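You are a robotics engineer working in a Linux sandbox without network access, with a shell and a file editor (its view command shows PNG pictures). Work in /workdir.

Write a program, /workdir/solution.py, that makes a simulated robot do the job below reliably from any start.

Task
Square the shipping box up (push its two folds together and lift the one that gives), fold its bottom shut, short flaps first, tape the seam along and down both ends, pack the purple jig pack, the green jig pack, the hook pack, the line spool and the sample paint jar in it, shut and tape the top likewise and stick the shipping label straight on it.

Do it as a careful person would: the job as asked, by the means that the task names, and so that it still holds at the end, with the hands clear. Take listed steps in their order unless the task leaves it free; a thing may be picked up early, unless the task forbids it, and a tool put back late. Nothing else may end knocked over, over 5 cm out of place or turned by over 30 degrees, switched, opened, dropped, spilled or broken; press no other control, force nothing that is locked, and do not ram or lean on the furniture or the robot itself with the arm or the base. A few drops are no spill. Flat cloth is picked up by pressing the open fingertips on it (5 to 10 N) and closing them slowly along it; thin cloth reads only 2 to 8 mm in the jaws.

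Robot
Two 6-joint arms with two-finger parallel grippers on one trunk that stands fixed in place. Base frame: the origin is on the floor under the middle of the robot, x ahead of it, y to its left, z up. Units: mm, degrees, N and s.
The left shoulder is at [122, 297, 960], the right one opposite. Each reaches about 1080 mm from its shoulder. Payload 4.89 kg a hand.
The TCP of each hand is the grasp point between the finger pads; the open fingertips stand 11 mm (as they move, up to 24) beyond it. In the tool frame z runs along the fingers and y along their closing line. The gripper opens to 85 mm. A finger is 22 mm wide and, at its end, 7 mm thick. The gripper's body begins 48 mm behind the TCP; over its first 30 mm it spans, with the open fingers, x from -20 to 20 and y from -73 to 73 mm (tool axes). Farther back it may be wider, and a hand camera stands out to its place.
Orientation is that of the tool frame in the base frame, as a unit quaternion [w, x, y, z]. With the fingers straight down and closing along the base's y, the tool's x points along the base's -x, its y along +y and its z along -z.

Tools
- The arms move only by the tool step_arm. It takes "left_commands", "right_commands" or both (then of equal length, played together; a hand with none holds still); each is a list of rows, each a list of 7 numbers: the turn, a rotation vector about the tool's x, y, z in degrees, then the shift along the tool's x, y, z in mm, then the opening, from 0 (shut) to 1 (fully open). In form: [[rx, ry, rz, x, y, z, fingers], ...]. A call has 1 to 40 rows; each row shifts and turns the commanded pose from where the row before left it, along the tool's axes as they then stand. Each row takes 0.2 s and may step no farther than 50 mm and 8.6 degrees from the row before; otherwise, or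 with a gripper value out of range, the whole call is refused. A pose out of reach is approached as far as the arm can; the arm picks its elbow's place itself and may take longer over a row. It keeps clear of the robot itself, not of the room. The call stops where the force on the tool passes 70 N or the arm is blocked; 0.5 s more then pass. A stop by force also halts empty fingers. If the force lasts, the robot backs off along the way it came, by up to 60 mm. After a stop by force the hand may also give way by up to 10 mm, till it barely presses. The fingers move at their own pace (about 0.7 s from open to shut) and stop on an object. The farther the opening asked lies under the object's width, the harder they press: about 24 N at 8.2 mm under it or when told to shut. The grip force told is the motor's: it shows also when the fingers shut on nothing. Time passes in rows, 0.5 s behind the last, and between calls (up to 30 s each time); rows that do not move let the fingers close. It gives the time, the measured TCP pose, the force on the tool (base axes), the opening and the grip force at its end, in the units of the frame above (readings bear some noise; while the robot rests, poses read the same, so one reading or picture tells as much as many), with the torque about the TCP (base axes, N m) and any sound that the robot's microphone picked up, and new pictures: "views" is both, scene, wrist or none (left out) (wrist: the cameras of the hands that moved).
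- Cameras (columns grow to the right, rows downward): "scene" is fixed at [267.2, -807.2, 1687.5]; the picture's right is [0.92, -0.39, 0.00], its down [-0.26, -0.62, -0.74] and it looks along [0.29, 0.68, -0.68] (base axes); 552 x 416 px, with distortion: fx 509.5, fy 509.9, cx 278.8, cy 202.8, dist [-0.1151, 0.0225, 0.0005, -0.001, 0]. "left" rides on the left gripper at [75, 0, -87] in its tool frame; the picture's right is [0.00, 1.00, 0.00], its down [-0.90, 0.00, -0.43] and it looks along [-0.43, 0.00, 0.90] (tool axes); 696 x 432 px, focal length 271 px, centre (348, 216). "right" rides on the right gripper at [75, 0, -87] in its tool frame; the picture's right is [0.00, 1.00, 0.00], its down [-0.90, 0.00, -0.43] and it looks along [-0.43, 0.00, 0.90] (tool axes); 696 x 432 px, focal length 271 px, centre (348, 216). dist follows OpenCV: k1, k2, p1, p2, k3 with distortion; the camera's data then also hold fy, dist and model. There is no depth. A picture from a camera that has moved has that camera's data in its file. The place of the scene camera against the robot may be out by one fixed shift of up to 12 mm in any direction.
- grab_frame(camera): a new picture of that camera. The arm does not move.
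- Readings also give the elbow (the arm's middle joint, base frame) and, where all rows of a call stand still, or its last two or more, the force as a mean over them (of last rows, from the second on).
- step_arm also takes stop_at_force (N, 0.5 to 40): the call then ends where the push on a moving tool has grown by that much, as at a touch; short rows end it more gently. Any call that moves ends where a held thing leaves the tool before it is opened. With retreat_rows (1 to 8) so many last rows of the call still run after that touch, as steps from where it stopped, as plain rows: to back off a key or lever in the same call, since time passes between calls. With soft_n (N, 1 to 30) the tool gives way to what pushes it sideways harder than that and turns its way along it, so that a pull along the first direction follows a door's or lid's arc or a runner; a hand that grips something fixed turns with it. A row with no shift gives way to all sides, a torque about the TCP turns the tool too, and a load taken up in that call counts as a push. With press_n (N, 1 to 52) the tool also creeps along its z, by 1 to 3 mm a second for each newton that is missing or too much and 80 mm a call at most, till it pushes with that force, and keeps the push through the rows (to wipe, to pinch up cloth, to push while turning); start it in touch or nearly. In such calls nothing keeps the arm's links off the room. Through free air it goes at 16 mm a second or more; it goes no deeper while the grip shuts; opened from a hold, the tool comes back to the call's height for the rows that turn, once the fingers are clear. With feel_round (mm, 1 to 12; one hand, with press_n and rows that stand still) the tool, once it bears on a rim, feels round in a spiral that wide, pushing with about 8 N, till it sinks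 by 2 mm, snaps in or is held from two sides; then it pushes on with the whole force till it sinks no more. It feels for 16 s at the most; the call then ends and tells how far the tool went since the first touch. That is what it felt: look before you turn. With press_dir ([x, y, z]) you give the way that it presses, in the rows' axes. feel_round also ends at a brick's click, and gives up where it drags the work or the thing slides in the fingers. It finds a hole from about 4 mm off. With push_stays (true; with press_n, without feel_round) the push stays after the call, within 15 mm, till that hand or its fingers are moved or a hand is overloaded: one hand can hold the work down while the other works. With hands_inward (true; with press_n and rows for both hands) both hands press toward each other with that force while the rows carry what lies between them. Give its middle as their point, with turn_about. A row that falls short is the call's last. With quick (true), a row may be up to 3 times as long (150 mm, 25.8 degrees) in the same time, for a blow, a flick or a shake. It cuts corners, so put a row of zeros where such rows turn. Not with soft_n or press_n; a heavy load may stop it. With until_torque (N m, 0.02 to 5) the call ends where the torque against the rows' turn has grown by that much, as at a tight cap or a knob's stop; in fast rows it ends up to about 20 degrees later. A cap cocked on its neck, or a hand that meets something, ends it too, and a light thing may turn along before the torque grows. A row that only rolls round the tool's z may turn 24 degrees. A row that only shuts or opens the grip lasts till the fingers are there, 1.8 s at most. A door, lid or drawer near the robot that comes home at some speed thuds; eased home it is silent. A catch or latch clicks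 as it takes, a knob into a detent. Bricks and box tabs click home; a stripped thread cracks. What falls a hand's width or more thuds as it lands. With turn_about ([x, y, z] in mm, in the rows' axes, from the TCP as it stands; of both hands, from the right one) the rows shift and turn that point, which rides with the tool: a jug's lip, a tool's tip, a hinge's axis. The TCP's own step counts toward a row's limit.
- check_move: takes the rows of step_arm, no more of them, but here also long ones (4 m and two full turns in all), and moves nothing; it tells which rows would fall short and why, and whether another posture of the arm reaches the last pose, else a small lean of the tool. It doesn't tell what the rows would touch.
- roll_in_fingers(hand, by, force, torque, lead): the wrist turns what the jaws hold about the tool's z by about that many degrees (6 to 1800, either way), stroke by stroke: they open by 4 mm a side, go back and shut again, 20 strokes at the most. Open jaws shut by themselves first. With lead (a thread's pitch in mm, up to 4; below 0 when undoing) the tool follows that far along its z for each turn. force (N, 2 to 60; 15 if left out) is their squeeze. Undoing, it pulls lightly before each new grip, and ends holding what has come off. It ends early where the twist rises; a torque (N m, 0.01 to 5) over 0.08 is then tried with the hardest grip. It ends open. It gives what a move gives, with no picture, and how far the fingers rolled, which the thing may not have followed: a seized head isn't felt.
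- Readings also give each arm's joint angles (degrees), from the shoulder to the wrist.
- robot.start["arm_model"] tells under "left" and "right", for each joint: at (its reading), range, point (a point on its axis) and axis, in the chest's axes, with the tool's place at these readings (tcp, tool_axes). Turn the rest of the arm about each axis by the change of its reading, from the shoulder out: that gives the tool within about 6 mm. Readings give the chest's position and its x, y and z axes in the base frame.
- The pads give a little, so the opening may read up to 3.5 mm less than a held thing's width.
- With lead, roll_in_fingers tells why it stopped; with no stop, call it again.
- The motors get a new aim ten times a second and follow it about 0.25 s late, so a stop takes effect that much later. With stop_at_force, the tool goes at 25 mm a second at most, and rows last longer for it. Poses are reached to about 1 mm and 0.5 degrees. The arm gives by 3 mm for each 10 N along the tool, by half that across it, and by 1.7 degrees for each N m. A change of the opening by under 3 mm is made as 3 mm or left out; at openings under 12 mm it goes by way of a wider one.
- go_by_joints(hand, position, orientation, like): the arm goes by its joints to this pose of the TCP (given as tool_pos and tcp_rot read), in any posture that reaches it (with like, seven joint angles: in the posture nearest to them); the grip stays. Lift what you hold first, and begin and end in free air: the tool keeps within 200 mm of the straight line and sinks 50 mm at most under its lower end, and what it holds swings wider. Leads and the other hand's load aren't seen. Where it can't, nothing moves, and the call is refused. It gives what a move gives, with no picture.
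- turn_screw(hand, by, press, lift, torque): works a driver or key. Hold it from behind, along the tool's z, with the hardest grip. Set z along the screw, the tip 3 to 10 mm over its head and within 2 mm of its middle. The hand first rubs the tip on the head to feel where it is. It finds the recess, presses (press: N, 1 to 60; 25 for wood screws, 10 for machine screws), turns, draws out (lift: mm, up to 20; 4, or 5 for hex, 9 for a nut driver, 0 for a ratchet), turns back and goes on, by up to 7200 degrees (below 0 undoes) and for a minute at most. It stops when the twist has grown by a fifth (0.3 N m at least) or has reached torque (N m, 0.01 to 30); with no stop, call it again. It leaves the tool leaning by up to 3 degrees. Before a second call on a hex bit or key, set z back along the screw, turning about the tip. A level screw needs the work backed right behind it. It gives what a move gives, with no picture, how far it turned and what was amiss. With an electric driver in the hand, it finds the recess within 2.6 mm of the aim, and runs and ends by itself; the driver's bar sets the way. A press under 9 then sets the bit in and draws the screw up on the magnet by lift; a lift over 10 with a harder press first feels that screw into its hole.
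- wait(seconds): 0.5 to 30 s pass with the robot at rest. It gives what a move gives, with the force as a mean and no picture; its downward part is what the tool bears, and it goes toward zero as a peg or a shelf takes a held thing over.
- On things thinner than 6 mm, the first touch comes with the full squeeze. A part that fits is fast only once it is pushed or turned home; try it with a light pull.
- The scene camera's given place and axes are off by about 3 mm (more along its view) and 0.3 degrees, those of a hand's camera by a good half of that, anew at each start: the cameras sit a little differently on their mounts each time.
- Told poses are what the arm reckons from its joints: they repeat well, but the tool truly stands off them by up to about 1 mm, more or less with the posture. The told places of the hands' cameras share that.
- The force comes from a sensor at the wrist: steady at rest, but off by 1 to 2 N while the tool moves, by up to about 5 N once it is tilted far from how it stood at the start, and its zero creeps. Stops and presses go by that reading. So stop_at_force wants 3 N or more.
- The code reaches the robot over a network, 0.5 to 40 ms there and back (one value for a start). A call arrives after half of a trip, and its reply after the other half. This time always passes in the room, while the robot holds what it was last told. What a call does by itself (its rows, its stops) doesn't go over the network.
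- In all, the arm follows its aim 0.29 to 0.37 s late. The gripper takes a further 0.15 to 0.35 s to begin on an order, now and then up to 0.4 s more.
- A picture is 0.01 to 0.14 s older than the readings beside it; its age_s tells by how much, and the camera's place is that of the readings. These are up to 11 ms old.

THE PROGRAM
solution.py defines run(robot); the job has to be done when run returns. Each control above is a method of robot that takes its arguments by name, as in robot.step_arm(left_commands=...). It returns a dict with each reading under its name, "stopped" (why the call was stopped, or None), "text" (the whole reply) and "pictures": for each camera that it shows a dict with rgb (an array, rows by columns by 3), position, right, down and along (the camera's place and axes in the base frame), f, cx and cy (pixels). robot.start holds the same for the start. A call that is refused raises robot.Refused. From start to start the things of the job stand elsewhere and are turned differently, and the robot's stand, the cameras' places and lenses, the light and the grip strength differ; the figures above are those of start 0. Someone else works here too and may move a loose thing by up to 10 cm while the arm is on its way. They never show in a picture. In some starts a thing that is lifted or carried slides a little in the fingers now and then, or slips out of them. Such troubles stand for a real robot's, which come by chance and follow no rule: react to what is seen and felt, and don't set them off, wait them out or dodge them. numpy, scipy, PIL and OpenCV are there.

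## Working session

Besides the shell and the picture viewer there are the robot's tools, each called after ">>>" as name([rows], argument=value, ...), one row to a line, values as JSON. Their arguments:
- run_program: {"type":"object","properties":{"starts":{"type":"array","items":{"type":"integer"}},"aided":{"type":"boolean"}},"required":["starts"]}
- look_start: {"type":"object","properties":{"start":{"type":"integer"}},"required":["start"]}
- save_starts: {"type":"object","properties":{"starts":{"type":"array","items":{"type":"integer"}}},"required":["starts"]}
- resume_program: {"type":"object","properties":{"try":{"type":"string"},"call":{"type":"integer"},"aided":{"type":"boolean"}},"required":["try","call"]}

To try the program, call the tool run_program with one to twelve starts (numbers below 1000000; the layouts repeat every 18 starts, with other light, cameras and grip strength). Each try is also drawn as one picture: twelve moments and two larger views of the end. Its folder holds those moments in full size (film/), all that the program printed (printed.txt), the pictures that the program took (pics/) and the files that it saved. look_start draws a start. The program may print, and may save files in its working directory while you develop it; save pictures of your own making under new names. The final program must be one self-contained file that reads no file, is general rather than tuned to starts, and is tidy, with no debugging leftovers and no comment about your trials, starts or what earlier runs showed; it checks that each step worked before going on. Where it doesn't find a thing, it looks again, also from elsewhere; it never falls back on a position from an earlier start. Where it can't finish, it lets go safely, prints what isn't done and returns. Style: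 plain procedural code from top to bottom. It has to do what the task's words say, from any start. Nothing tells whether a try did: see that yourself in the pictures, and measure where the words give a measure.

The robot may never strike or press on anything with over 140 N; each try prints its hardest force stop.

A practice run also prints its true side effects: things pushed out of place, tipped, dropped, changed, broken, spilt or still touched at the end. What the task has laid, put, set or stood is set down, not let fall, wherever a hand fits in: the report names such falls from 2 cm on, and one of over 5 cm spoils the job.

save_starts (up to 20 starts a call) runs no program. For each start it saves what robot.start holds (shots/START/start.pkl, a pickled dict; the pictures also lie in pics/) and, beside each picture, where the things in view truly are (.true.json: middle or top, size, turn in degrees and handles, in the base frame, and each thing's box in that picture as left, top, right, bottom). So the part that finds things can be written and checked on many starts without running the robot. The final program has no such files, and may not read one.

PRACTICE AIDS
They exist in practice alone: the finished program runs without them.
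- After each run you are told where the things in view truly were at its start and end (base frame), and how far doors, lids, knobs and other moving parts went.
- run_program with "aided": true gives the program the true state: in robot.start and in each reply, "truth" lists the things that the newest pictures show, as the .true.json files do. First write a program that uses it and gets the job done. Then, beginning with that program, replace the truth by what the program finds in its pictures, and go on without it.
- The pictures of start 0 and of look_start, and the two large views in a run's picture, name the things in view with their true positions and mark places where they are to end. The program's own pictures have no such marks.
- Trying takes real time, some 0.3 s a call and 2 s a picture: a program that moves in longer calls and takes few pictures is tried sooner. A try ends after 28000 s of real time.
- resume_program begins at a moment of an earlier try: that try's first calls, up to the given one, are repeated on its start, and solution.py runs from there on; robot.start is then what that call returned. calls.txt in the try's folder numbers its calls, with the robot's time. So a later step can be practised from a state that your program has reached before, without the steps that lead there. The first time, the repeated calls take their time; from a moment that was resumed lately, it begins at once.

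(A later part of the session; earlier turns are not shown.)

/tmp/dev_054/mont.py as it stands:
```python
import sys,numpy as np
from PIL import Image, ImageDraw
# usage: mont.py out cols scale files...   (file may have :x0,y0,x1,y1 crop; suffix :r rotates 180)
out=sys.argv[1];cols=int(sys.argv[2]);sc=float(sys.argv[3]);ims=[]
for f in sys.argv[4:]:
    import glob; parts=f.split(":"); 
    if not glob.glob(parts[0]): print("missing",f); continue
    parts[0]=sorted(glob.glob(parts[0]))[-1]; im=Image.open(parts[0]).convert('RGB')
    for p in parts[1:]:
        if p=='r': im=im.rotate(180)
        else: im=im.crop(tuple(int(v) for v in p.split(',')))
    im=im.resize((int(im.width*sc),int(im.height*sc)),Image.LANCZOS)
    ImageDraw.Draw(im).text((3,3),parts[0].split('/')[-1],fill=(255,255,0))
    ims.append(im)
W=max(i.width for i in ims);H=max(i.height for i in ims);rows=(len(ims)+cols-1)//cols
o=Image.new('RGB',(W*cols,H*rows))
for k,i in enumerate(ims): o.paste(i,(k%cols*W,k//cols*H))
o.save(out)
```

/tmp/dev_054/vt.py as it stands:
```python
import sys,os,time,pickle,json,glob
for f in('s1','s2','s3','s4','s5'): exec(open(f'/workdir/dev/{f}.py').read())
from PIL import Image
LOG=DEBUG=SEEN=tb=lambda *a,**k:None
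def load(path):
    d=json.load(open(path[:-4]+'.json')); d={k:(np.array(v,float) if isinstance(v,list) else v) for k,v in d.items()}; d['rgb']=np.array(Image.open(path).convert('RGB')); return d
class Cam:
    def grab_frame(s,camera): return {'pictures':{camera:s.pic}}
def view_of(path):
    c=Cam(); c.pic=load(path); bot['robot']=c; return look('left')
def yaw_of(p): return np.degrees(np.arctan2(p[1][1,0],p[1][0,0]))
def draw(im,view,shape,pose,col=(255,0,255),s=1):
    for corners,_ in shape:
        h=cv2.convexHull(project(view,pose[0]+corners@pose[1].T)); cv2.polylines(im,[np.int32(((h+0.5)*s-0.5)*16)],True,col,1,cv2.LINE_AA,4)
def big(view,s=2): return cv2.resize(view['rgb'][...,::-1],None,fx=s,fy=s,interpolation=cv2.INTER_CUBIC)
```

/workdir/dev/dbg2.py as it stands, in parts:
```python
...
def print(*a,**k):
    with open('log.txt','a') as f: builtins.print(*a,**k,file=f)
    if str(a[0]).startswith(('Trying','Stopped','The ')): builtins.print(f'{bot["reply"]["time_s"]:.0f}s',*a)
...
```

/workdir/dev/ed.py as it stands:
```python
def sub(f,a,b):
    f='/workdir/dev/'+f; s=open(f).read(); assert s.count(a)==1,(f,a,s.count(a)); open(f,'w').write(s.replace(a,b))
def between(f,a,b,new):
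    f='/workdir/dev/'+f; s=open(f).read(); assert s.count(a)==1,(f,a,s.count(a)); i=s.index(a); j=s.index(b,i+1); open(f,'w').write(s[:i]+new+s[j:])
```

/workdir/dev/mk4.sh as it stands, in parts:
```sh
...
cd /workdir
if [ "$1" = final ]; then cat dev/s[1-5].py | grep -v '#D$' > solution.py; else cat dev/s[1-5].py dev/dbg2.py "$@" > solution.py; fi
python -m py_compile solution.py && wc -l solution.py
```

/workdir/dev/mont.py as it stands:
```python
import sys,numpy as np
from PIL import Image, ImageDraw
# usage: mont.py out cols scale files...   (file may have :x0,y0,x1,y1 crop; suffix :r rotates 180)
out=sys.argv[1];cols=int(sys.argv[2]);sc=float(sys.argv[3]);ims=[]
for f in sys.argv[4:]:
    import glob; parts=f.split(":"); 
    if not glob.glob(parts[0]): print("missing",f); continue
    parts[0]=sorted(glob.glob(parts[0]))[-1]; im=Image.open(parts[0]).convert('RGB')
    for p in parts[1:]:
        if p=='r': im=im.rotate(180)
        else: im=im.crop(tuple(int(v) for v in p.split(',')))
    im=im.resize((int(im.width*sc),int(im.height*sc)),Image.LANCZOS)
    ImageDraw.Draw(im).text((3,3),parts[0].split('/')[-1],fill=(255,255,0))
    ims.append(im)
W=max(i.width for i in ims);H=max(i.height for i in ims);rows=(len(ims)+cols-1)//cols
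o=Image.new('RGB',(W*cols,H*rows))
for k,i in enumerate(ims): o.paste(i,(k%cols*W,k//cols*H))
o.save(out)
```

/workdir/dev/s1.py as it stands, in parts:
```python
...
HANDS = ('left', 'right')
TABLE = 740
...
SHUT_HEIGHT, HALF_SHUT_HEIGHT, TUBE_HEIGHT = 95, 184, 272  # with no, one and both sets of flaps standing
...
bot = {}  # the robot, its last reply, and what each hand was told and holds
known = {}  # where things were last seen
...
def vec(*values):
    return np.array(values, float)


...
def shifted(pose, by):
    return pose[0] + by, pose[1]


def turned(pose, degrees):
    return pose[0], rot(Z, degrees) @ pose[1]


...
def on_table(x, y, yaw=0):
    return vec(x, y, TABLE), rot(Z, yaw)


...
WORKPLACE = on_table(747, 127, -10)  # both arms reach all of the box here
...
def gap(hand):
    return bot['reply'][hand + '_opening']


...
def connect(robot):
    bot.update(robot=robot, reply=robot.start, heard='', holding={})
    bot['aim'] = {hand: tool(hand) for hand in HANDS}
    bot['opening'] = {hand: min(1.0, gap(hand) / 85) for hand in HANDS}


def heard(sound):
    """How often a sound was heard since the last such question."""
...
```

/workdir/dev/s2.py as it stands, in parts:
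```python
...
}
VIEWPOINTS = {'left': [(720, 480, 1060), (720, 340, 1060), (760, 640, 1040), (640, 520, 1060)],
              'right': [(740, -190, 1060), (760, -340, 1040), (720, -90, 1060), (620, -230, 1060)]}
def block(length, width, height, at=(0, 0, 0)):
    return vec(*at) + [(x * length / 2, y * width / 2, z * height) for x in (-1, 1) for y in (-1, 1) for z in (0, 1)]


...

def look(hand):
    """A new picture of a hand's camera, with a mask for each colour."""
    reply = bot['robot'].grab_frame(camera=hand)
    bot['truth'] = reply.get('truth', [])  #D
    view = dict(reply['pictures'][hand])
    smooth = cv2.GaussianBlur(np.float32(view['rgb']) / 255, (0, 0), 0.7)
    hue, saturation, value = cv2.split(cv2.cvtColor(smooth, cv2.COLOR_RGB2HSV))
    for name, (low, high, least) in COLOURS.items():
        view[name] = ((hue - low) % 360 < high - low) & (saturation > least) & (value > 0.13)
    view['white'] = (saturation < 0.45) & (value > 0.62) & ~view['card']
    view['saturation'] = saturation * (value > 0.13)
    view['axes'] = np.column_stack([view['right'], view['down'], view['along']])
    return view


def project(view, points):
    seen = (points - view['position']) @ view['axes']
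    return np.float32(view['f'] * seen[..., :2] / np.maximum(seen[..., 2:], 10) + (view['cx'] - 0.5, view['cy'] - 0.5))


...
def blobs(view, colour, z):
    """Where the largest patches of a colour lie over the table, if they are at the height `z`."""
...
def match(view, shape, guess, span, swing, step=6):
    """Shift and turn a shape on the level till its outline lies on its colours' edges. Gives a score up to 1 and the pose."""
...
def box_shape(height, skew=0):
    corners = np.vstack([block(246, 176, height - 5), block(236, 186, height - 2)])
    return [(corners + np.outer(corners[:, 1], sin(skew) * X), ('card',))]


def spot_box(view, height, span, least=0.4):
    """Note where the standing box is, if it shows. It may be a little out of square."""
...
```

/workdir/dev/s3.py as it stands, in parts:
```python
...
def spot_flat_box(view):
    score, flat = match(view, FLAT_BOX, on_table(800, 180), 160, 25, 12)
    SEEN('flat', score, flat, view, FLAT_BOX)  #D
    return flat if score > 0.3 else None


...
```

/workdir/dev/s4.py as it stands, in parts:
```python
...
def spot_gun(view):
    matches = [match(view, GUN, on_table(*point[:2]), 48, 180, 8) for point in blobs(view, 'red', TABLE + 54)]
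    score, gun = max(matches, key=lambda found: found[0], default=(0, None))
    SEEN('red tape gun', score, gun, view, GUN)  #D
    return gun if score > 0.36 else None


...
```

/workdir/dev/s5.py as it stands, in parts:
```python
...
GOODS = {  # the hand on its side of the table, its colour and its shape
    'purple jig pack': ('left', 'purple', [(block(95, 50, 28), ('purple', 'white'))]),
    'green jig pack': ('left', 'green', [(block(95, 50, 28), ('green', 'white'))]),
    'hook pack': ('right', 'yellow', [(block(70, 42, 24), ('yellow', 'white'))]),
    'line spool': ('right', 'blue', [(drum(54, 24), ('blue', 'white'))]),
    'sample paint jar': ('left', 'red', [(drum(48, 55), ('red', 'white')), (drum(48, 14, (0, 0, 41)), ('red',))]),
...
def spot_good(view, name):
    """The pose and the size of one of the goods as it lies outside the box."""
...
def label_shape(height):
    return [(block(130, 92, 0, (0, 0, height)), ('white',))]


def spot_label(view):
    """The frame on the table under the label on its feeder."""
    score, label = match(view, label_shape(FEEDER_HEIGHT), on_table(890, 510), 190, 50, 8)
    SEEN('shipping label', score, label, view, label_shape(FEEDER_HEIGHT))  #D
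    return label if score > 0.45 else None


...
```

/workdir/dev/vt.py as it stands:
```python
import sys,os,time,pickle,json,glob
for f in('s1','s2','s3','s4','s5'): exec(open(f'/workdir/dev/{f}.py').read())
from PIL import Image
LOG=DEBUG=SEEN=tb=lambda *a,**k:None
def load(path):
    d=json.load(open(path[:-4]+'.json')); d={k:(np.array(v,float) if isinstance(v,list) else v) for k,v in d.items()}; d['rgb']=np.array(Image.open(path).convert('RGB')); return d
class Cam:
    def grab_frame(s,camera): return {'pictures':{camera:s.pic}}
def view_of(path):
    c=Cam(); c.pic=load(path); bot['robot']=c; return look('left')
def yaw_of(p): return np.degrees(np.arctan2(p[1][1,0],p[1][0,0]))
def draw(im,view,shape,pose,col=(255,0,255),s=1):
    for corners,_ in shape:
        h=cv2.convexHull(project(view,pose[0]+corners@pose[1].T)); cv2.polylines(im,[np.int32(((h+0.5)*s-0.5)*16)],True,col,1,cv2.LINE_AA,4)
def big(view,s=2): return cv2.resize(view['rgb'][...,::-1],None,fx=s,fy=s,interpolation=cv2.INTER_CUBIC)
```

```bash
cd /workdir; python dev/mont.py /tmp/m.png 2 1 runs/064_start11/pics/230_left.png runs/064_start11/pics/265_right.png runs/064_start11/pics/282_left.png runs/065_start208/pics/256_right.png; cat > /tmp/a.py <<'E'
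exec(open('/workdir/dev/vt.py').read())
def inb(v,name):
    _,colour,shape=GOODS[name]; best=0
    for p in blobs(v,colour,TABLE+50):
        if (np.abs(WORKPLACE[1].T@(p-WORKPLACE[0]))[:2]<(120,90)).all():
            for z in (8,36):
                best=max(best,match(v,shape,(vec(*p[:2],TABLE+z),np.eye(3)),30,180)[0])
    return best
for d in sorted(glob.glob('/workdir/runs/06[4-5]*')):
    o=[]
    for j in sorted(glob.glob(d+'/pics/*.json')):
        c=json.load(open(j))
        if 'position' in c and abs(c['position'][2]-1056)<8 and 690<c['position'][0]<820 and 130<c['position'][1]<240: o.append(j[:-5]+'.png')
    print(d[-12:],end=' ')
    for p in o[:5]:
        v=view_of(p)
        print([int(100*inb(v,n)) for n in GOODS],end=' ')
    print()
E
python /tmp/a.py
```

```text
/064_start11 [63, 0, 0, 0, 0] [62, 70, 37, 0, 0] [17, 48, 63, 0, 0] [21, 34, 65, 43, 0] [19, 54, 69, 59, 79] 
/064_start14 [64, 0, 0, 0, 0] [64, 73, 39, 0, 0] [73, 66, 78, 0, 0] [57, 61, 78, 68, 0] [48, 61, 77, 66, 77] 
s/064_start3 [77, 0, 0, 0, 0] [77, 81, 51, 0, 0] [52, 75, 72, 0, 0] [47, 57, 73, 69, 0] [50, 60, 70, 65, 65] 
s/064_start9 [76, 0, 0, 0, 0] [80, 74, 49, 0, 0] [37, 79, 62, 0, 0] [40, 59, 64, 69, 0] [20, 57, 72, 61, 67] 
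065_start199 [76, 0, 0, 0, 0] [77, 79, 47, 0, 0] [79, 79, 49, 0, 0] [78, 58, 27, 68, 0] [79, 60, 32, 60, 78] 
065_start200 [68, 0, 0, 0, 0] [70, 72, 41, 0, 0] [77, 42, 48, 0, 0] [59, 57, 65, 68, 0] [53, 51, 71, 63, 76] 
065_start204 [76, 0, 0, 0, 0] [75, 79, 54, 0, 0] [33, 76, 73, 0, 0] [38, 59, 70, 64, 0] [19, 57, 75, 56, 71] 
065_start205 [73, 0, 0, 0, 0] [78, 72, 37, 0, 0] [78, 74, 72, 0, 0] [61, 74, 70, 69, 0] [61, 74, 71, 63, 70] 
065_start208 [73, 0, 0, 0, 0] [77, 70, 39, 0, 0] [32, 73, 63, 0, 0] [33, 51, 63, 60, 0] [25, 52, 61, 67, 76] 
065_start214 [73, 0, 0, 0, 0] [73, 73, 0, 0, 0] [77, 69, 75, 0, 0] [61, 71, 76, 69, 0] [63, 73, 73, 60, 62] 
```

View /tmp/m.png

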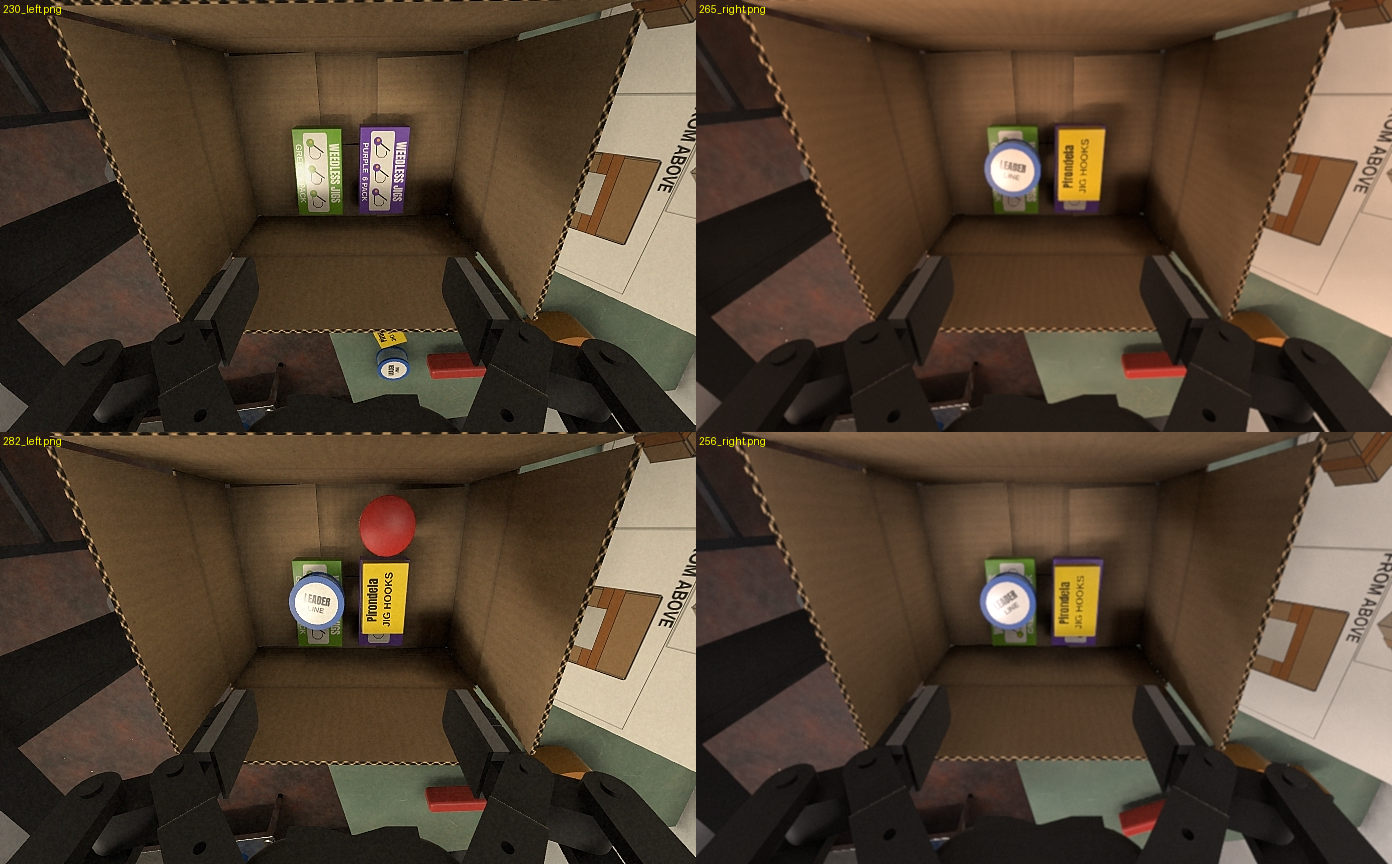

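```bash
cd /workdir; cat > /tmp/a.py <<'E'
exec(open('/workdir/dev/vt.py').read())
for d in sorted(glob.glob('/workdir/runs/06[4-5]*')):
    o=[]
    for j in sorted(glob.glob(d+'/pics/*.json')):
        c=json.load(open(j))
        if 'position' in c and abs(c['position'][2]-1056)<8 and 690<c['position'][0]<820 and 130<c['position'][1]<240: o.append(j[:-5]+'.png')
    print(d[-12:],end=' ')
    for p in o[2:5]:
        v=view_of(p)
        m=np.zeros(v['rgb'].shape[:2],np.uint8)
        cv2.fillConvexPoly(m,np.int32(cv2.convexHull(project(v,WORKPLACE[0]+block(236,176,70)@WORKPLACE[1].T))),1)
        h,s,val=cv2.split(cv2.cvtColor(cv2.GaussianBlur(np.float32(v['rgb'])/255,(0,0),0.7),cv2.COLOR_RGB2HSV))
        k=(cv2.erode(np.uint8((h>190)&(h<245)&(s>0.2)),np.ones((3,3)))*m)>0
        kp=(cv2.erode(np.uint8((h>245)&(h<320)&(s>0.2)),np.ones((3,3)))*m)>0
        print(k.sum(),np.percentile(h[k],[10,50,90]).round() if k.any() else '',np.percentile(s[k],[10,50]).round(2) if k.any() else '','P',np.percentile(h[kp],[2,50]).round(),end=' | ')
    print()
E
python /tmp/a.py
```

```text
/064_start11 0   P [285. 288.] | 285 [227. 228. 232.] [0.31 0.37] P [286. 288.] | 507 [220. 222. 224.] [0.29 0.39] P [273. 278.] | 
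/064_start14 0   P [270. 273.] | 756 [221. 221. 224.] [0.46 0.53] P [269. 272.] | 715 [220. 221. 224.] [0.45 0.51] P [269. 272.] | 
s/064_start3 0   P [265. 267.] | 783 [219. 221. 222.] [0.39 0.49] P [264. 266.] | 753 [221. 222. 224.] [0.36 0.45] P [267. 271.] | 
s/064_start9 0   P [266. 272.] | 766 [222. 224. 226.] [0.38 0.49] P [267. 272.] | 660 [221. 223. 225.] [0.33 0.42] P [272. 276.] | 
065_start199 0   P [266. 268.] | 712 [220. 222. 225.] [0.36 0.46] P [266. 268.] | 673 [219. 221. 224.] [0.34 0.43] P [266. 267.] | 
065_start200 0   P [269. 272.] | 747 [221. 222. 225.] [0.46 0.54] P [267. 270.] | 696 [221. 222. 225.] [0.43 0.5 ] P [268. 272.] | 
065_start204 0   P [260. 265.] | 815 [219. 222. 223.] [0.37 0.47] P [258. 265.] | 629 [221. 223. 224.] [0.33 0.43] P [271. 275.] | 
065_start205 0   P [262. 264.] | 879 [221. 222. 224.] [0.47 0.57] P [259. 263.] | 881 [220. 221. 224.] [0.46 0.56] P [257. 262.] | 
065_start208 0   P [270. 276.] | 609 [224. 226. 230.] [0.31 0.43] P [270. 275.] | 673 [222. 224. 226.] [0.33 0.42] P [269. 273.] | 
065_start214 0   P [262. 265.] | 860 [222. 223. 227.] [0.48 0.58] P [261. 264.] | 996 [222. 222. 226.] [0.45 0.57] P [255. 260.] | 
```

```bash
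cd /workdir; cat > /tmp/a.py <<'E'
exec(open('/workdir/dev/vt.py').read())
np.set_printoptions(precision=2,suppress=True,linewidth=200)
for d in sorted(glob.glob('/workdir/runs/06[4-5]*')):
    o=[]
    for j in sorted(glob.glob(d+'/pics/*.json')):
        c=json.load(open(j))
        if 'position' in c and abs(c['position'][2]-1056)<8 and 690<c['position'][0]<820 and 130<c['position'][1]<240: o.append(j[:-5]+'.png')
    print(d[-9:],end=' ')
    for p in o[3:5]:
        v=view_of(p); rgb=np.float32(v['rgb'])/255
        body=np.vstack([rgb[402:430,290:410].reshape(-1,3),rgb[360:400,110:210].reshape(-1,3),rgb[360:400,490:590].reshape(-1,3)])
        g=body.mean(0); 
        m=np.zeros(v['rgb'].shape[:2],np.uint8)
        cv2.fillConvexPoly(m,np.int32(cv2.convexHull(project(v,WORKPLACE[0]+block(236,176,70)@WORKPLACE[1].T))),1)
        out=[]
        h,s,val=cv2.split(cv2.cvtColor(cv2.GaussianBlur(rgb,(0,0),0.7),cv2.COLOR_RGB2HSV))
        k=(cv2.erode(np.uint8((h>190)&(h<245)&(s>0.2)),np.ones((3,3)))*m)>0
        kc=(m>0)&v['card']; kw=(m>0)&(val>0.6)&(s<0.3)
        w=np.median(rgb[kw],0)
        for im in rgb,rgb/g*g.mean():
            h,s,val=cv2.split(cv2.cvtColor(cv2.GaussianBlur(np.float32(im),(0,0),0.7),cv2.COLOR_RGB2HSV))
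            out.append(f'b{np.median(h[k]):.0f}/{np.median(s[k]):.2f} c{np.median(h[kc]):.0f}/{np.median(s[kc]):.2f}')
        print((g*255).round(),w/w[1],g/g[1],*out,end=' | ')
    print()
E
python /tmp/a.py
```

```text
4_start11 [32. 26. 21.] [1.14 1.   0.88] [1.27 1.   0.82] b228/0.37 c26/0.56 b223/0.60 c36/0.32 | [30. 27. 22.] [1.05 1.   0.89] [1.11 1.   0.82] b222/0.39 c32/0.51 b224/0.55 c33/0.34 | 
4_start14 [26. 24. 20.] [1.06 1.   0.89] [1.09 1.   0.84] b221/0.53 c32/0.48 b224/0.64 c32/0.33 | [23. 21. 17.] [1.05 1.   0.89] [1.09 1.   0.83] b221/0.51 c33/0.50 b224/0.63 c32/0.34 | 
64_start3 [25. 24. 22.] [1.01 1.   0.95] [1.03 1.   0.91] b221/0.49 c34/0.41 b223/0.55 c32/0.33 | [39. 38. 33.] [1.   1.   0.94] [1.04 1.   0.89] b222/0.45 c32/0.44 b224/0.53 c29/0.34 | 
64_start9 [27. 25. 24.] [1.05 1.   0.99] [1.08 1.   0.96] b224/0.49 c29/0.41 b222/0.54 c33/0.34 | [31. 28. 24.] [1.06 1.   0.93] [1.1  1.   0.88] b223/0.42 c30/0.47 b223/0.54 c33/0.34 | 
_start199 [32. 30. 28.] [1.04 1.   1.01] [1.06 1.   0.92] b222/0.46 c31/0.42 b222/0.53 c33/0.34 | [35. 33. 31.] [1.04 1.   1.01] [1.05 1.   0.92] b221/0.43 c32/0.42 b223/0.50 c32/0.34 | 
_start200 [31. 29. 25.] [1.07 1.   0.91] [1.07 1.   0.86] b222/0.54 c31/0.46 b224/0.62 c29/0.34 | [31. 29. 25.] [1.03 1.   0.92] [1.09 1.   0.87] b222/0.50 c32/0.47 b224/0.60 c33/0.33 | 
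_start204 [28. 28. 27.] [1.   1.   0.98] [1.   1.   0.96] b222/0.47 c34/0.38 b223/0.50 c32/0.35 | [30. 28. 24.] [1.05 1.   0.94] [1.06 1.   0.87] b223/0.43 c31/0.46 b225/0.53 c30/0.34 | 
_start205 [24. 23. 21.] [1.02 1.   0.95] [1.01 1.   0.92] b222/0.57 c34/0.40 b224/0.61 c30/0.34 | [23. 23. 22.] [1.   1.   0.95] [1.   1.   0.94] b221/0.56 c34/0.40 b223/0.59 c31/0.35 | 
_start208 [27. 24. 23.] [1.09 1.   0.95] [1.13 1.   0.93] b226/0.43 c28/0.46 b223/0.53 c34/0.35 | [28. 25. 23.] [1.06 1.   0.94] [1.09 1.   0.9 ] b224/0.42 c30/0.45 b223/0.52 c33/0.34 | 
_start214 [24. 23. 22.] [1.04 1.   0.96] [1.05 1.   0.97] b223/0.58 c30/0.40 b223/0.61 c33/0.35 | [28. 28. 27.] [1.   1.   0.97] [0.98 1.   0.97] b222/0.57 c34/0.36 b224/0.58 c30/0.36 | 
```

```bash
cd /workdir; cat > /tmp/a.py <<'E'
exec(open('/workdir/dev/vt.py').read())
np.set_printoptions(precision=2,suppress=True,linewidth=200)
def ref(p):
    rgb=np.float32(Image.open(p).convert('RGB')); g=rgb[405:,300:396].mean((0,1)); return np.array([g[0]/g[1],g[2]/g[1],g[1]])
R=[]
for p in sorted(glob.glob('/workdir/shots/*/pics/*_left.png')+glob.glob('/workdir/shots/*/pics/*_right.png')):
    R.append((*ref(p),p[15:]))
A=np.array([r[:3] for r in R]); print(len(A),np.percentile(A,[0,5,50,95,100],axis=0))
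for r in sorted(R,key=lambda r:r[0]/r[1])[:3]+sorted(R,key=lambda r:r[0]/r[1])[-4:]: print(np.array(r[:3]),r[3])
for d in sorted(glob.glob('/workdir/runs/06[4-5]*')):
    for h in 'left','right':
        A=np.array([ref(p) for p in sorted(glob.glob(d+f'/pics/*_{h}.png'))]); print(d[-8:],h,np.median(A,0),A.min(0),A.max(0))
E
python /tmp/a.py
```

```text
72 [[  0.97   0.81  17.04]
 [  0.99   0.84  22.47]
 [  1.06   0.93  29.7 ]
 [  1.14   1.01  49.85]
 [  1.25   1.03 108.46]]
[ 0.99  1.02 35.68] 114/pics/000_left.png
[ 1.    1.03 50.31] 5/pics/000_right.png
[ 0.99  1.01 30.98] 103/pics/000_left.png
[ 1.13  0.84 40.41] 3/pics/000_left.png
[ 1.14  0.82 33.93] 100/pics/000_left.png
[ 1.25  0.87 28.53] 11/pics/000_right.png
[ 1.18  0.81 46.63] 116/pics/000_right.png
_start11 left [ 1.11  0.83 27.24] [ 1.04  0.7  12.64] [ 1.23  0.88 46.05]
_start11 right [ 1.26  0.84 27.08] [ 1.21  0.64 16.02] [ 1.43  0.87 40.63]
_start14 left [ 1.09  0.82 19.35] [0.94 0.63 8.51] [ 1.24  0.89 34.09]
_start14 right [ 1.09  0.87 25.71] [ 1.06  0.66 14.16] [ 1.26  0.9  39.68]
4_start3 left [ 1.06  0.89 45.01] [ 0.98  0.72 22.47] [ 1.24  0.93 66.21]
4_start3 right [ 1.02  0.95 25.86] [ 0.97  0.76 14.13] [ 1.1   0.98 41.69]
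4_start9 left [ 1.1   0.87 30.34] [ 1.06  0.65 16.  ] [ 1.29  0.93 48.85]
4_start9 right [ 1.07  1.   26.57] [ 1.02  0.81 13.89] [ 1.16  1.03 42.06]
start199 left [ 1.04  0.93 30.59] [ 0.9   0.79 18.39] [ 1.15  0.97 51.37]
start199 right [ 1.06  0.95 30.2 ] [ 1.03  0.76 16.65] [ 1.15  0.98 48.11]
start200 left [ 1.08  0.89 27.31] [ 0.99  0.76 13.56] [ 1.2   0.93 45.14]
start200 right [ 1.17  0.91 28.74] [ 1.03  0.71 12.75] [ 1.42  0.92 42.77]
start204 left [ 1.08  0.87 33.63] [ 1.02  0.69 15.05] [ 1.26  0.94 48.33]
start204 right [ 0.99  0.99 29.48] [ 0.95  0.82 15.66] [ 1.05  1.01 40.97]
start205 left [ 1.    0.96 20.91] [0.87 0.79 9.17] [ 1.12  1.   39.63]
start205 right [ 1.06  0.96 25.33] [ 0.97  0.71 10.44] [ 1.28  0.96 35.25]
start208 left [ 1.09  0.93 23.46] [ 0.98  0.72 10.99] [ 1.22  0.97 41.89]
start208 right [ 1.14  0.95 23.13] [ 1.1   0.76 15.52] [ 1.28  0.97 40.99]
start214 left [ 0.99  0.97 36.91] [ 0.9   0.79 18.29] [ 1.18  1.02 55.48]
start214 right [ 1.05  0.99 24.09] [ 1.02  0.8  13.52] [ 1.16  1.03 38.59]
```

>>> save_starts(starts=[300,301,302,303,304,305,306,307,308,309,310,311,312,313,314,315,316,317,318,319])

```text
shots/300: start.pkl, pics/000_scene.true.json, pics/000_right.true.json, pics/000_left.true.json
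shots/301: start.pkl, pics/000_scene.true.json, pics/000_right.true.json, pics/000_left.true.json
shots/302: start.pkl, pics/000_scene.true.json, pics/000_right.true.json, pics/000_left.true.json
shots/303: start.pkl, pics/000_scene.true.json, pics/000_right.true.json, pics/000_left.true.json
shots/304: start.pkl, pics/000_scene.true.json, pics/000_right.true.json, pics/000_left.true.json
shots/305: start.pkl, pics/000_scene.true.json, pics/000_right.true.json, pics/000_left.true.json
shots/306: start.pkl, pics/000_scene.true.json, pics/000_right.true.json, pics/000_left.true.json
shots/307: start.pkl, pics/000_scene.true.json, pics/000_right.true.json, pics/000_left.true.json
shots/308: start.pkl, pics/000_scene.true.json, pics/000_right.true.json, pics/000_left.true.json
shots/309: start.pkl, pics/000_scene.true.json, pics/000_right.true.json, pics/000_left.true.json
shots/310: start.pkl, pics/000_scene.true.json, pics/000_right.true.json, pics/000_left.true.json
shots/311: start.pkl, pics/000_scene.true.json, pics/000_right.true.json, pics/000_left.true.json
shots/312: start.pkl, pics/000_scene.true.json, pics/000_right.true.json, pics/000_left.true.json
shots/313: start.pkl, pics/000_scene.true.json, pics/000_right.true.json, pics/000_left.true.json
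shots/314: start.pkl, pics/000_scene.true.json, pics/000_right.true.json, pics/000_left.true.json
shots/315: start.pkl, pics/000_scene.true.json, pics/000_right.true.json, pics/000_left.true.json
shots/316: start.pkl, pics/000_scene.true.json, pics/000_right.true.json, pics/000_left.true.json
shots/317: start.pkl, pics/000_scene.true.json, pics/000_right.true.json, pics/000_left.true.json
shots/318: start.pkl, pics/000_scene.true.json, pics/000_right.true.json, pics/000_left.true.json
shots/319: start.pkl, pics/000_scene.true.json, pics/000_right.true.json, pics/000_left.true.json
```

```bash
cd /workdir; cat > dev/cases.py <<'E'
# builds dev/cases.pkl: (run, name, picture, xy, yaw, height) for each SEEN line of these runs
exec(open('/workdir/dev/vt.py').read())
import re
C=[]
for d in sys.argv[1:]:
    pics=sorted(p for p in glob.glob(d+'/pics/*.png') if 'scene' not in p)
    small=[cv2.resize(cv2.imread(p),(87,54),interpolation=cv2.INTER_AREA).astype(float) for p in pics]
    lines=re.findall(r'\[([a-z ]+) (\d\.\d\d) \[ *(-?\d+)\. +(-?\d+)\.\] (-?\d+)',open(d+'/log.txt').read())
    seen=[s for s in sorted(glob.glob(d+'/seen_*.jpg')) if not s.endswith('_tape.jpg')]
    assert len(lines)==len(seen),(d,len(lines),len(seen))
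    for (name,score,x,y,yaw),s in zip(lines,seen):
        a=cv2.resize(cv2.imread(s),(87,54),interpolation=cv2.INTER_AREA); p=pics[int(np.argmin([np.abs(a-b).mean() for b in small]))]
        pose=on_table(float(x),float(y),float(yaw)); h=0
        if 'inside' in name:
            v=view_of(p); h=max((95,184,272),key=lambda h:match(v,box_shape(h),pose,9,4,2.7)[0])
        C.append((d,name,p,float(score),float(x),float(y),float(yaw),h))
pickle.dump(C,open('/workdir/dev/cases.pkl','wb')); print(len(C))
E
python dev/cases.py runs/064* runs/065*; nproc
cat > dev/vreg.py <<'E'
# vision regression under made-up casts: vreg.py r b gain
exec(open('/workdir/dev/vt.py').read())
from multiprocessing import Pool
cv2.setNumThreads(1)
C=pickle.load(open('/workdir/dev/cases.pkl','rb'))
def refs(d,hand,upto):
    return [np.float32(Image.open(p).convert('RGB'))[405:,300:396].mean((0,1)) for p in sorted(glob.glob(d+f'/pics/*_{hand}.png')) if p<upto]
def one(a):
    (d,name,p,score,x,y,yaw,h),(r,b,gain)=a
    hand='left' if 'left' in p else 'right'
    own=np.median([g/g[1] for g in refs(d,hand,'z')],0)
    G=(np.array([r,1,b])/own if r else np.ones(3))*gain
    c=Cam(); c.pic=load(p); c.pic['rgb']=np.uint8(np.clip(c.pic['rgb']*G,0,255)); bot['robot']=c
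    bot['greys']={'left':[g*G/(g*G)[1] for g in refs(d,hand,p)]}
    v=look('left'); got={}
    global SEEN
    def SEEN(n,s,pose,*a): got.update(s=s,pose=pose)
    known['box']=WORKPLACE; known['label']=on_table(2000,2000)
    want=on_table(x,y,yaw); mod=180
    if 'inside' in name: known['box']=shifted(turned(want,3),vec(7,-8,0)); spot_box(v,h,110 if v['position'][2]>TABLE+h+200 else 27)
    elif name=='ipping box': spot_flat_box(v); got['pose']=shifted(got['pose'],got['pose'][1]@vec(0,90,0))
    elif 'gun' in name:
        spot_gun(v); mod=360
        if got['pose'] is not None: got['pose']=shifted(got['pose'],-got['pose'][1]@vec(39,9,0))
    elif 'label' in name:
        if y<300: got['s'],got['pose']=match(v,label_shape(SHUT_HEIGHT),want,40,20)
        else: spot_label(v)
    else:
        full=[n for n in GOODS if n.endswith(name)][0]; spot_good(v,full)
        if 'pack' not in full: mod=0
    if got['pose'] is None: return name,h,0,999,0,p
    return name+('B' if 'label' in name and y<300 else ''),h,got['s'],np.linalg.norm(got['pose'][0][:2]-(x,y)),abs((yaw_of(got['pose'])-yaw+mod/2)%mod-mod/2) if mod else 0,p
for spec in sys.argv[1:]:
    cast=[float(t) for t in spec.split(',')]
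    with Pool(os.cpu_count()) as P: R=P.map(one,[(c,cast) for c in C])
    o=[]
    for k in sorted({r[:2] for r in R}):
        A=np.array([r[2:5] for r in R if r[:2]==k]); o.append(f'{k[0][-6:].strip()}{k[1] or ""} {A[:,0].min():.2f}/{np.median(A[:,0]):.2f} e{np.sort(A[:,1])[-1]:.0f} n{((A[:,1]>6)|(A[:,2]>3)).sum()}')
    print(spec,' | '.join(o))
    if os.environ.get('V'):
        for r in R:
            if r[3]>6 or r[4]>3: print('   ',r)
E
time python dev/vreg.py 0,0,1 1.26,0.84,1 0.96,1.04,1
```

```text
317
2
0,0,1 nt jar 0.52/0.63 e1 n0 | inside95 0.36/0.67 e3 n0 | inside184 0.41/0.64 e3 n0 | inside272 0.51/0.51 e1 n0 | pe gun 0.39/0.50 e1 n0 | g pack 0.67/0.76 e1 n0 | k pack 0.41/0.78 e1 n0 | ng box 0.49/0.58 e1 n0 | spool 0.72/0.80 e1 n0 | g pack 0.55/0.74 e1 n0 | label 0.55/0.82 e1 n0 | labelB 0.45/0.57 e1 n0
1.26,0.84,1 nt jar 0.51/0.65 e1 n0 | inside95 0.20/0.41 e27 n18 | inside184 0.18/0.38 e88 n24 | inside272 0.28/0.34 e27 n3 | pe gun 0.46/0.54 e2 n0 | g pack 0.45/0.68 e2 n0 | k pack 0.00/0.00 e999 n14 | ng box 0.32/0.40 e11 n6 | spool 0.43/0.75 e1 n0 | g pack 0.44/0.68 e11 n1 | label 0.52/0.74 e1 n0 | labelB 0.47/0.64 e2 n0
0.96,1.04,1 nt jar 0.43/0.57 e2 n0 | inside95 0.09/0.25 e126 n28 | inside184 0.10/0.23 e123 n39 | inside272 0.19/0.19 e5 n0 | pe gun 0.23/0.37 e3 n0 | g pack 0.70/0.77 e1 n0 | k pack 0.66/0.77 e4 n0 | ng box 0.06/0.12 e238 n10 | spool 0.50/0.63 e3 n0 | g pack 0.58/0.74 e2 n0 | label 0.54/0.80 e1 n0 | labelB 0.31/0.45 e2 n0
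real	6m22.155s
user	12m17.636s
sys	0m8.610s
```

```bash
cd /workdir; cat > /tmp/a.py <<'E'
exec(open('/workdir/dev/vt.py').read())
np.set_printoptions(precision=2,suppress=True,linewidth=220)
def ref(p):
    rgb=np.float32(Image.open(p).convert('RGB')); g=rgb[405:,300:396].mean((0,1)); return np.array([g[0]/g[1],g[2]/g[1]])
for d in sorted(glob.glob('/workdir/runs/06[4-5]*')):
    for h in 'left','right':
        A=np.array([ref(p) for p in sorted(glob.glob(d+f'/pics/*_{h}.png'))]); print(d[-8:],h[0],np.median(A,0),*(A[:5]-np.median(A,0)))
E
python /tmp/a.py; python dev/mont.py /tmp/m.png 4 0.5 shots/{114,103,5,11,116,100,3,300}/pics/000_left.png shots/{114,103,5,11,116,100,3,300}/pics/000_right.png
```

```text
_start11 l [1.11 0.83] [-0.01  0.02] [-0.    0.02] [ 0.04 -0.04] [ 0.02 -0.06] [-0.03  0.05]
_start11 r [1.26 0.84] [-0.01  0.03] [ 0.03 -0.01] [-0.05  0.02] [-0.02  0.01] [ 0.15 -0.16]
_start14 l [1.09 0.82] [0.01 0.04] [-0.    0.04] [ 0.   -0.02] [-0.01 -0.03] [-0.02  0.07]
_start14 r [1.09 0.87] [-0.02  0.03] [ 0. -0.] [-0.    0.02] [0.03 0.01] [ 0.16 -0.21]
4_start3 l [1.06 0.89] [ 0.06 -0.05] [-0.02  0.03] [-0.    0.01] [ 0.01 -0.01] [-0.03  0.03]
4_start3 r [1.02 0.95] [-0.02  0.03] [-0.01  0.  ] [-0.02  0.  ] [ 0.01 -0.01] [ 0.08 -0.19]
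4_start9 l [1.1  0.87] [-0.01  0.04] [-0.01  0.04] [-0.03 -0.01] [-0.01  0.03] [-0.03 -0.01]
4_start9 r [1.07 1.  ] [-0.02  0.03] [0.01 0.  ] [-0.03  0.  ] [ 0.   -0.01] [ 0.08 -0.16]
start199 l [1.04 0.93] [-0.01  0.03] [0.   0.02] [ 0.01 -0.  ] [ 0.01 -0.03] [-0.02  0.04]
start199 r [1.06 0.95] [-0.01  0.03] [0. 0.] [-0.03  0.  ] [-0.01 -0.  ] [ 0.09 -0.16]
start200 l [1.08 0.89] [-0.    0.02] [-0.01  0.01] [ 0.01 -0.03] [-0.02 -0.08] [-0.02  0.04]
start200 r [1.17 0.91] [-0.12  0.01] [-0.09  0.  ] [0.04 0.  ] [0. 0.] [ 0.25 -0.18]
start204 l [1.08 0.87] [ 0.12 -0.06] [-0.02  0.05] [-0.02  0.  ] [-0.   -0.01] [0.   0.05]
start204 r [0.99 0.99] [0.   0.02] [-0.    0.01] [-0.01  0.  ] [ 0.02 -0.01] [ 0.06 -0.15]
start205 l [1.   0.96] [-0.    0.02] [-0.    0.02] [-0.01 -0.02] [-0.03 -0.05] [-0.01  0.04]
start205 r [1.06 0.96] [-0.05  0.  ] [-0.06  0.  ] [0.03 0.  ] [ 0. -0.] [ 0.18 -0.21]
start208 l [1.09 0.93] [-0.01  0.02] [-0.    0.01] [ 0.   -0.03] [ 0.   -0.07] [-0.03  0.04]
start208 r [1.14 0.95] [0.   0.02] [0.01 0.01] [-0.04  0.01] [-0.   -0.01] [ 0.14 -0.18]
start214 l [0.99 0.97] [ 0.1  -0.09] [-0.02  0.04] [-0.04  0.  ] [-0.02  0.  ] [-0.02  0.03]
start214 r [1.05 0.99] [-0.02  0.04] [0.   0.02] [-0.03  0.  ] [0.02 0.  ] [ 0.1  -0.19]
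```

View /tmp/m.png

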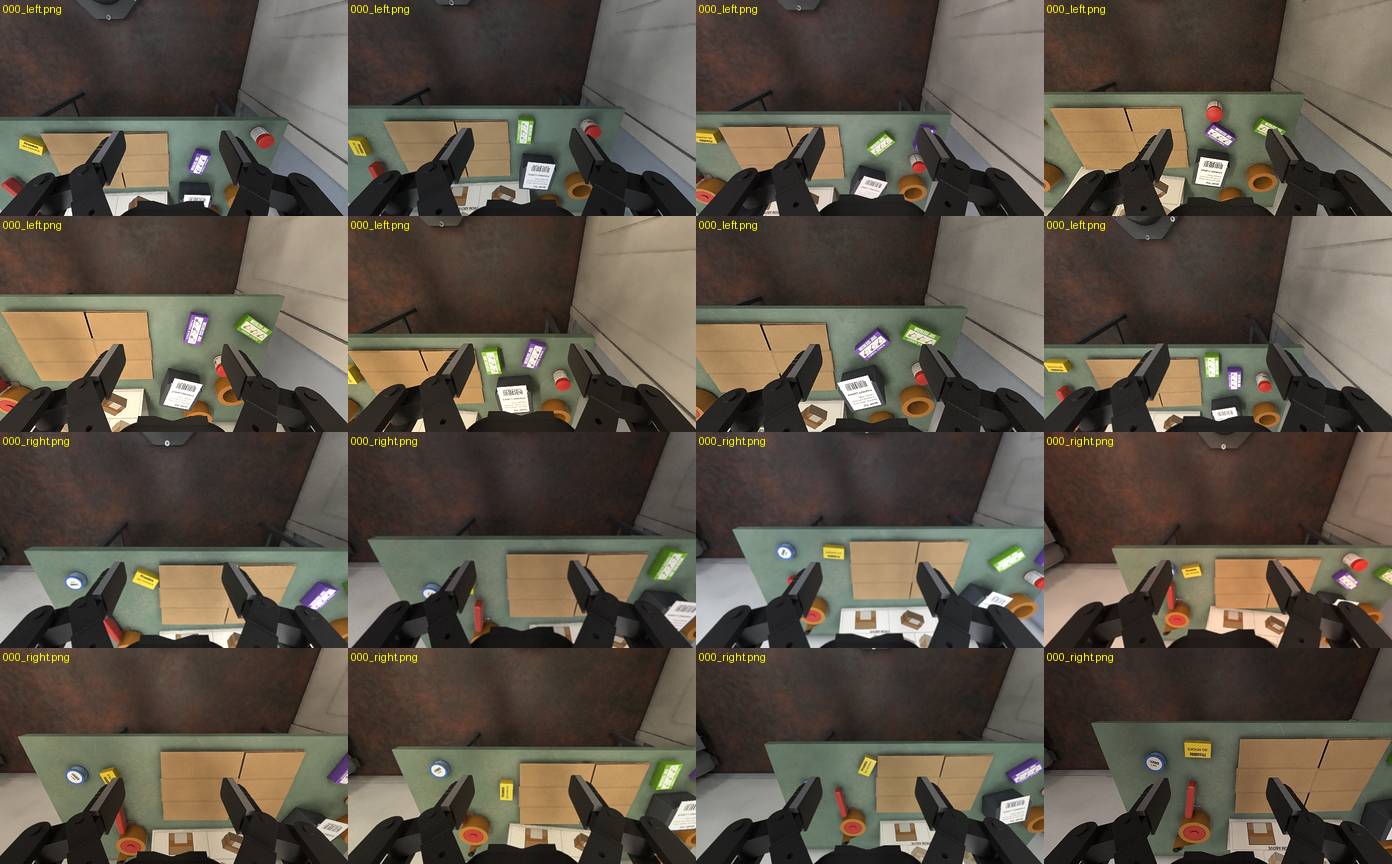

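```bash
cd /workdir; cat > /tmp/a.py <<'E'
exec(open('/workdir/dev/vt.py').read())
np.set_printoptions(precision=2,suppress=True,linewidth=220)
def ref(rgb,lo,hi,rows):
    px=cv2.blur(np.float32(rgb[-rows:]),(5,5)).reshape(-1,3); s=px.sum(1); a,b=np.percentile(s,[lo,hi])
    g=px[(s>=a)&(s<=b)].mean(0); return g/g[1]
def hs(c): 
    h,s,v=cv2.cvtColor(np.float32(c/255)[None,None],cv2.COLOR_RGB2HSV)[0,0]; return h,s
D=[]
for p in sorted(glob.glob('/workdir/shots/*/pics/*_left.png')+glob.glob('/workdir/shots/*/pics/*_right.png')):
    v=view_of(p); T=json.load(open(p[:-4]+'.true.json'))
    T=T if isinstance(T,list) else T.get('things',T)
    t=[t for t in T if t['name']=='shipping box']
    if not t: continue
    c=np.array(t[0]['centre'],float); pts=c+np.array([(x,y,0) for x in range(-70,71,5) for y in range(-160,60,5)])
    uv=project(v,pts).round().astype(int); k=(uv[:,0]>=0)&(uv[:,0]<696)&(uv[:,1]>=0)&(uv[:,1]<432); px=v['rgb'][uv[k,1],uv[k,0]].astype(float); px=px[px.sum(1)>280]
    if len(px)<100: continue
    D.append((p,v['rgb'],np.median(px,0)))
print(len(D))
A=np.array([hs(c) for _,_,c in D]); print('raw',np.percentile(A,[0,5,50,95,100],axis=0).T,A.std(0))
for lo,hi,rows in (5,30,90),(10,40,90),(20,40,90),(5,25,60),(20,40,60),(10,30,120):
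  for k in 1,0.8:
    G=np.array([ref(rgb,lo,hi,rows) for _,rgb,_ in D])
    A=np.array([hs(c*(np.median(G,0)/g)**k) for (_,_,c),g in zip(D,G)]); print(lo,hi,rows,k,np.median(G,0),*np.percentile(A,[0,5,50,95,100],axis=0).T,A.std(0)*(1,100))
E
python /tmp/a.py
```

```text
72
raw [[27.06 30.21 33.21 35.49 36.92]
 [ 0.35  0.38  0.45  0.5   0.53]] [1.74 0.04]
5 30 90 1 [1.06 1.   0.93] [30.18 31.5  32.99 34.55 35.7 ] [0.39 0.42 0.45 0.48 0.5 ] [1.03 1.98]
5 30 90 0.8 [1.06 1.   0.93] [30.81 31.56 33.06 34.16 34.6 ] [0.41 0.43 0.45 0.47 0.47] [0.76 1.11]
10 40 90 1 [1.06 1.   0.93] [30.19 31.53 33.14 34.49 35.53] [0.39 0.42 0.45 0.47 0.49] [0.98 1.8 ]
10 40 90 0.8 [1.06 1.   0.93] [30.82 31.6  33.15 34.12 34.46] [0.41 0.43 0.45 0.46 0.47] [0.75 1.03]
20 40 90 1 [1.05 1.   0.94] [30.2  31.59 33.2  34.54 35.43] [0.4  0.42 0.45 0.47 0.48] [0.95 1.73]
20 40 90 0.8 [1.05 1.   0.94] [30.82 31.62 33.21 34.17 34.38] [0.41 0.43 0.45 0.46 0.47] [0.74 1.01]
5 25 60 1 [1.06 1.   0.92] [30.42 31.58 33.15 34.93 36.1 ] [0.38 0.41 0.45 0.48 0.5 ] [1.11 2.17]
5 25 60 0.8 [1.06 1.   0.92] [30.92 31.63 33.12 34.14 34.89] [0.4  0.43 0.45 0.47 0.47] [0.79 1.22]
20 40 60 1 [1.05 1.   0.94] [29.89 31.44 33.02 34.4  35.31] [0.4  0.42 0.45 0.47 0.49] [0.98 1.79]
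20 40 60 0.8 [1.05 1.   0.94] [30.56 31.54 33.09 34.1  34.28] [0.41 0.43 0.45 0.46 0.47] [0.76 1.04]
10 30 120 1 [1.06 1.   0.93] [30.15 31.49 33.02 34.39 35.47] [0.39 0.42 0.45 0.47 0.49] [0.96 1.79]
10 30 120 0.8 [1.06 1.   0.93] [30.78 31.54 33.07 34.06 34.41] [0.41 0.43 0.45 0.46 0.47] [0.74 1.01]
```

```bash
cd /workdir; cat > /tmp/e.py <<'E'
exec(open('dev/ed.py').read())
sub('dev/s2.py','''def look(hand):
    """A new picture''','''def white_balance(picture):
    """The gains that take off a camera's colour cast, by the dark fingers at the foot of its picture."""
    rgb = np.float32(picture['rgb'])
    pixels = cv2.blur(rgb[-len(rgb) // 5:], (5, 5)).reshape(-1, 3)
    brightness = pixels.sum(axis=1)
    low, high = np.percentile(brightness, (10, 40))
    grey = pixels[(low <= brightness) & (brightness <= high)].mean(axis=0)
    return (FINGER_GREY * grey[1] / grey) ** 0.8


def look(hand):
    """A new picture''')
sub('dev/s2.py',"smooth = cv2.GaussianBlur(np.float32(view['rgb']) / 255, (0, 0), 0.7)","smooth = cv2.GaussianBlur(np.float32(view['rgb'] * bot['gains'][hand] / 255), (0, 0), 0.7)")
sub('dev/s2.py',"VIEWPOINTS = {","FINGER_GREY = vec(1.06, 1, 0.93)  # red, green and blue of the fingers under the light that these hues are for\nVIEWPOINTS = {")
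sub('dev/s1.py',"    bot['opening'] = {hand: min(1.0, gap(hand) / 85) for hand in HANDS}\n","""    bot['opening'] = {hand: min(1.0, gap(hand) / 85) for hand in HANDS}
    if RESUMED(): return  #D
    bot['gains'] = {hand: white_balance(robot.start['pictures'][hand]) for hand in HANDS}
""")
open('dev/dbg2.py','a').write('''def RESUMED():
    bot['gains']=dict(left=np.ones(3),right=np.ones(3))
    return bot['reply']['time_s']>0
''')
sub('dev/vt.py',"def view_of(path):\n    c=Cam(); c.pic=load(path); bot['robot']=c; return look('left')","def gains_of(path): return white_balance(load(os.path.dirname(path)+'/000_'+('left' if 'left' in path else 'right')+'.png'))\ndef view_of(path):\n    c=Cam(); c.pic=load(path); bot['robot']=c; bot['gains']={'left':gains_of(path)}; return look('left')")
s=open('dev/vreg.py').read()
a=s.index("    hand='left' if"); b=s.index("    v=look('left')")
s=s[:a]+"    c=Cam(); c.pic=load(p); bot['robot']=c; bot['gains']={'left':gains_of(p)*np.array([r,1,b])*gain}\n"+s[b:]
s=s.replace("for spec in sys.argv[1:]:","exec(os.environ.get('PRE',''))\nif os.environ.get('ONLY'): C=[c for c in C if any(k in c[1] for k in os.environ['ONLY'].split(','))]\nfor spec in sys.argv[1:]:")
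open('dev/vreg.py','w').write(s)
E
python /tmp/e.py && time python dev/vreg.py 1,1,1 1.04,0.97,1 0.96,1.04,1 1,1,0.8
```

```text
Traceback (most recent call last):
  File "/tmp/e.py", line 2, in <module>
    sub('dev/s2.py','''def look(hand):
    ~~~^^^^^^^^^^^^^^^^^^^^^^^^^^^^^^^
  File "<string>", line 2, in sub
FileNotFoundError: [Errno 2] No such file or directory: '/workdir/dev/dev/s2.py'
```

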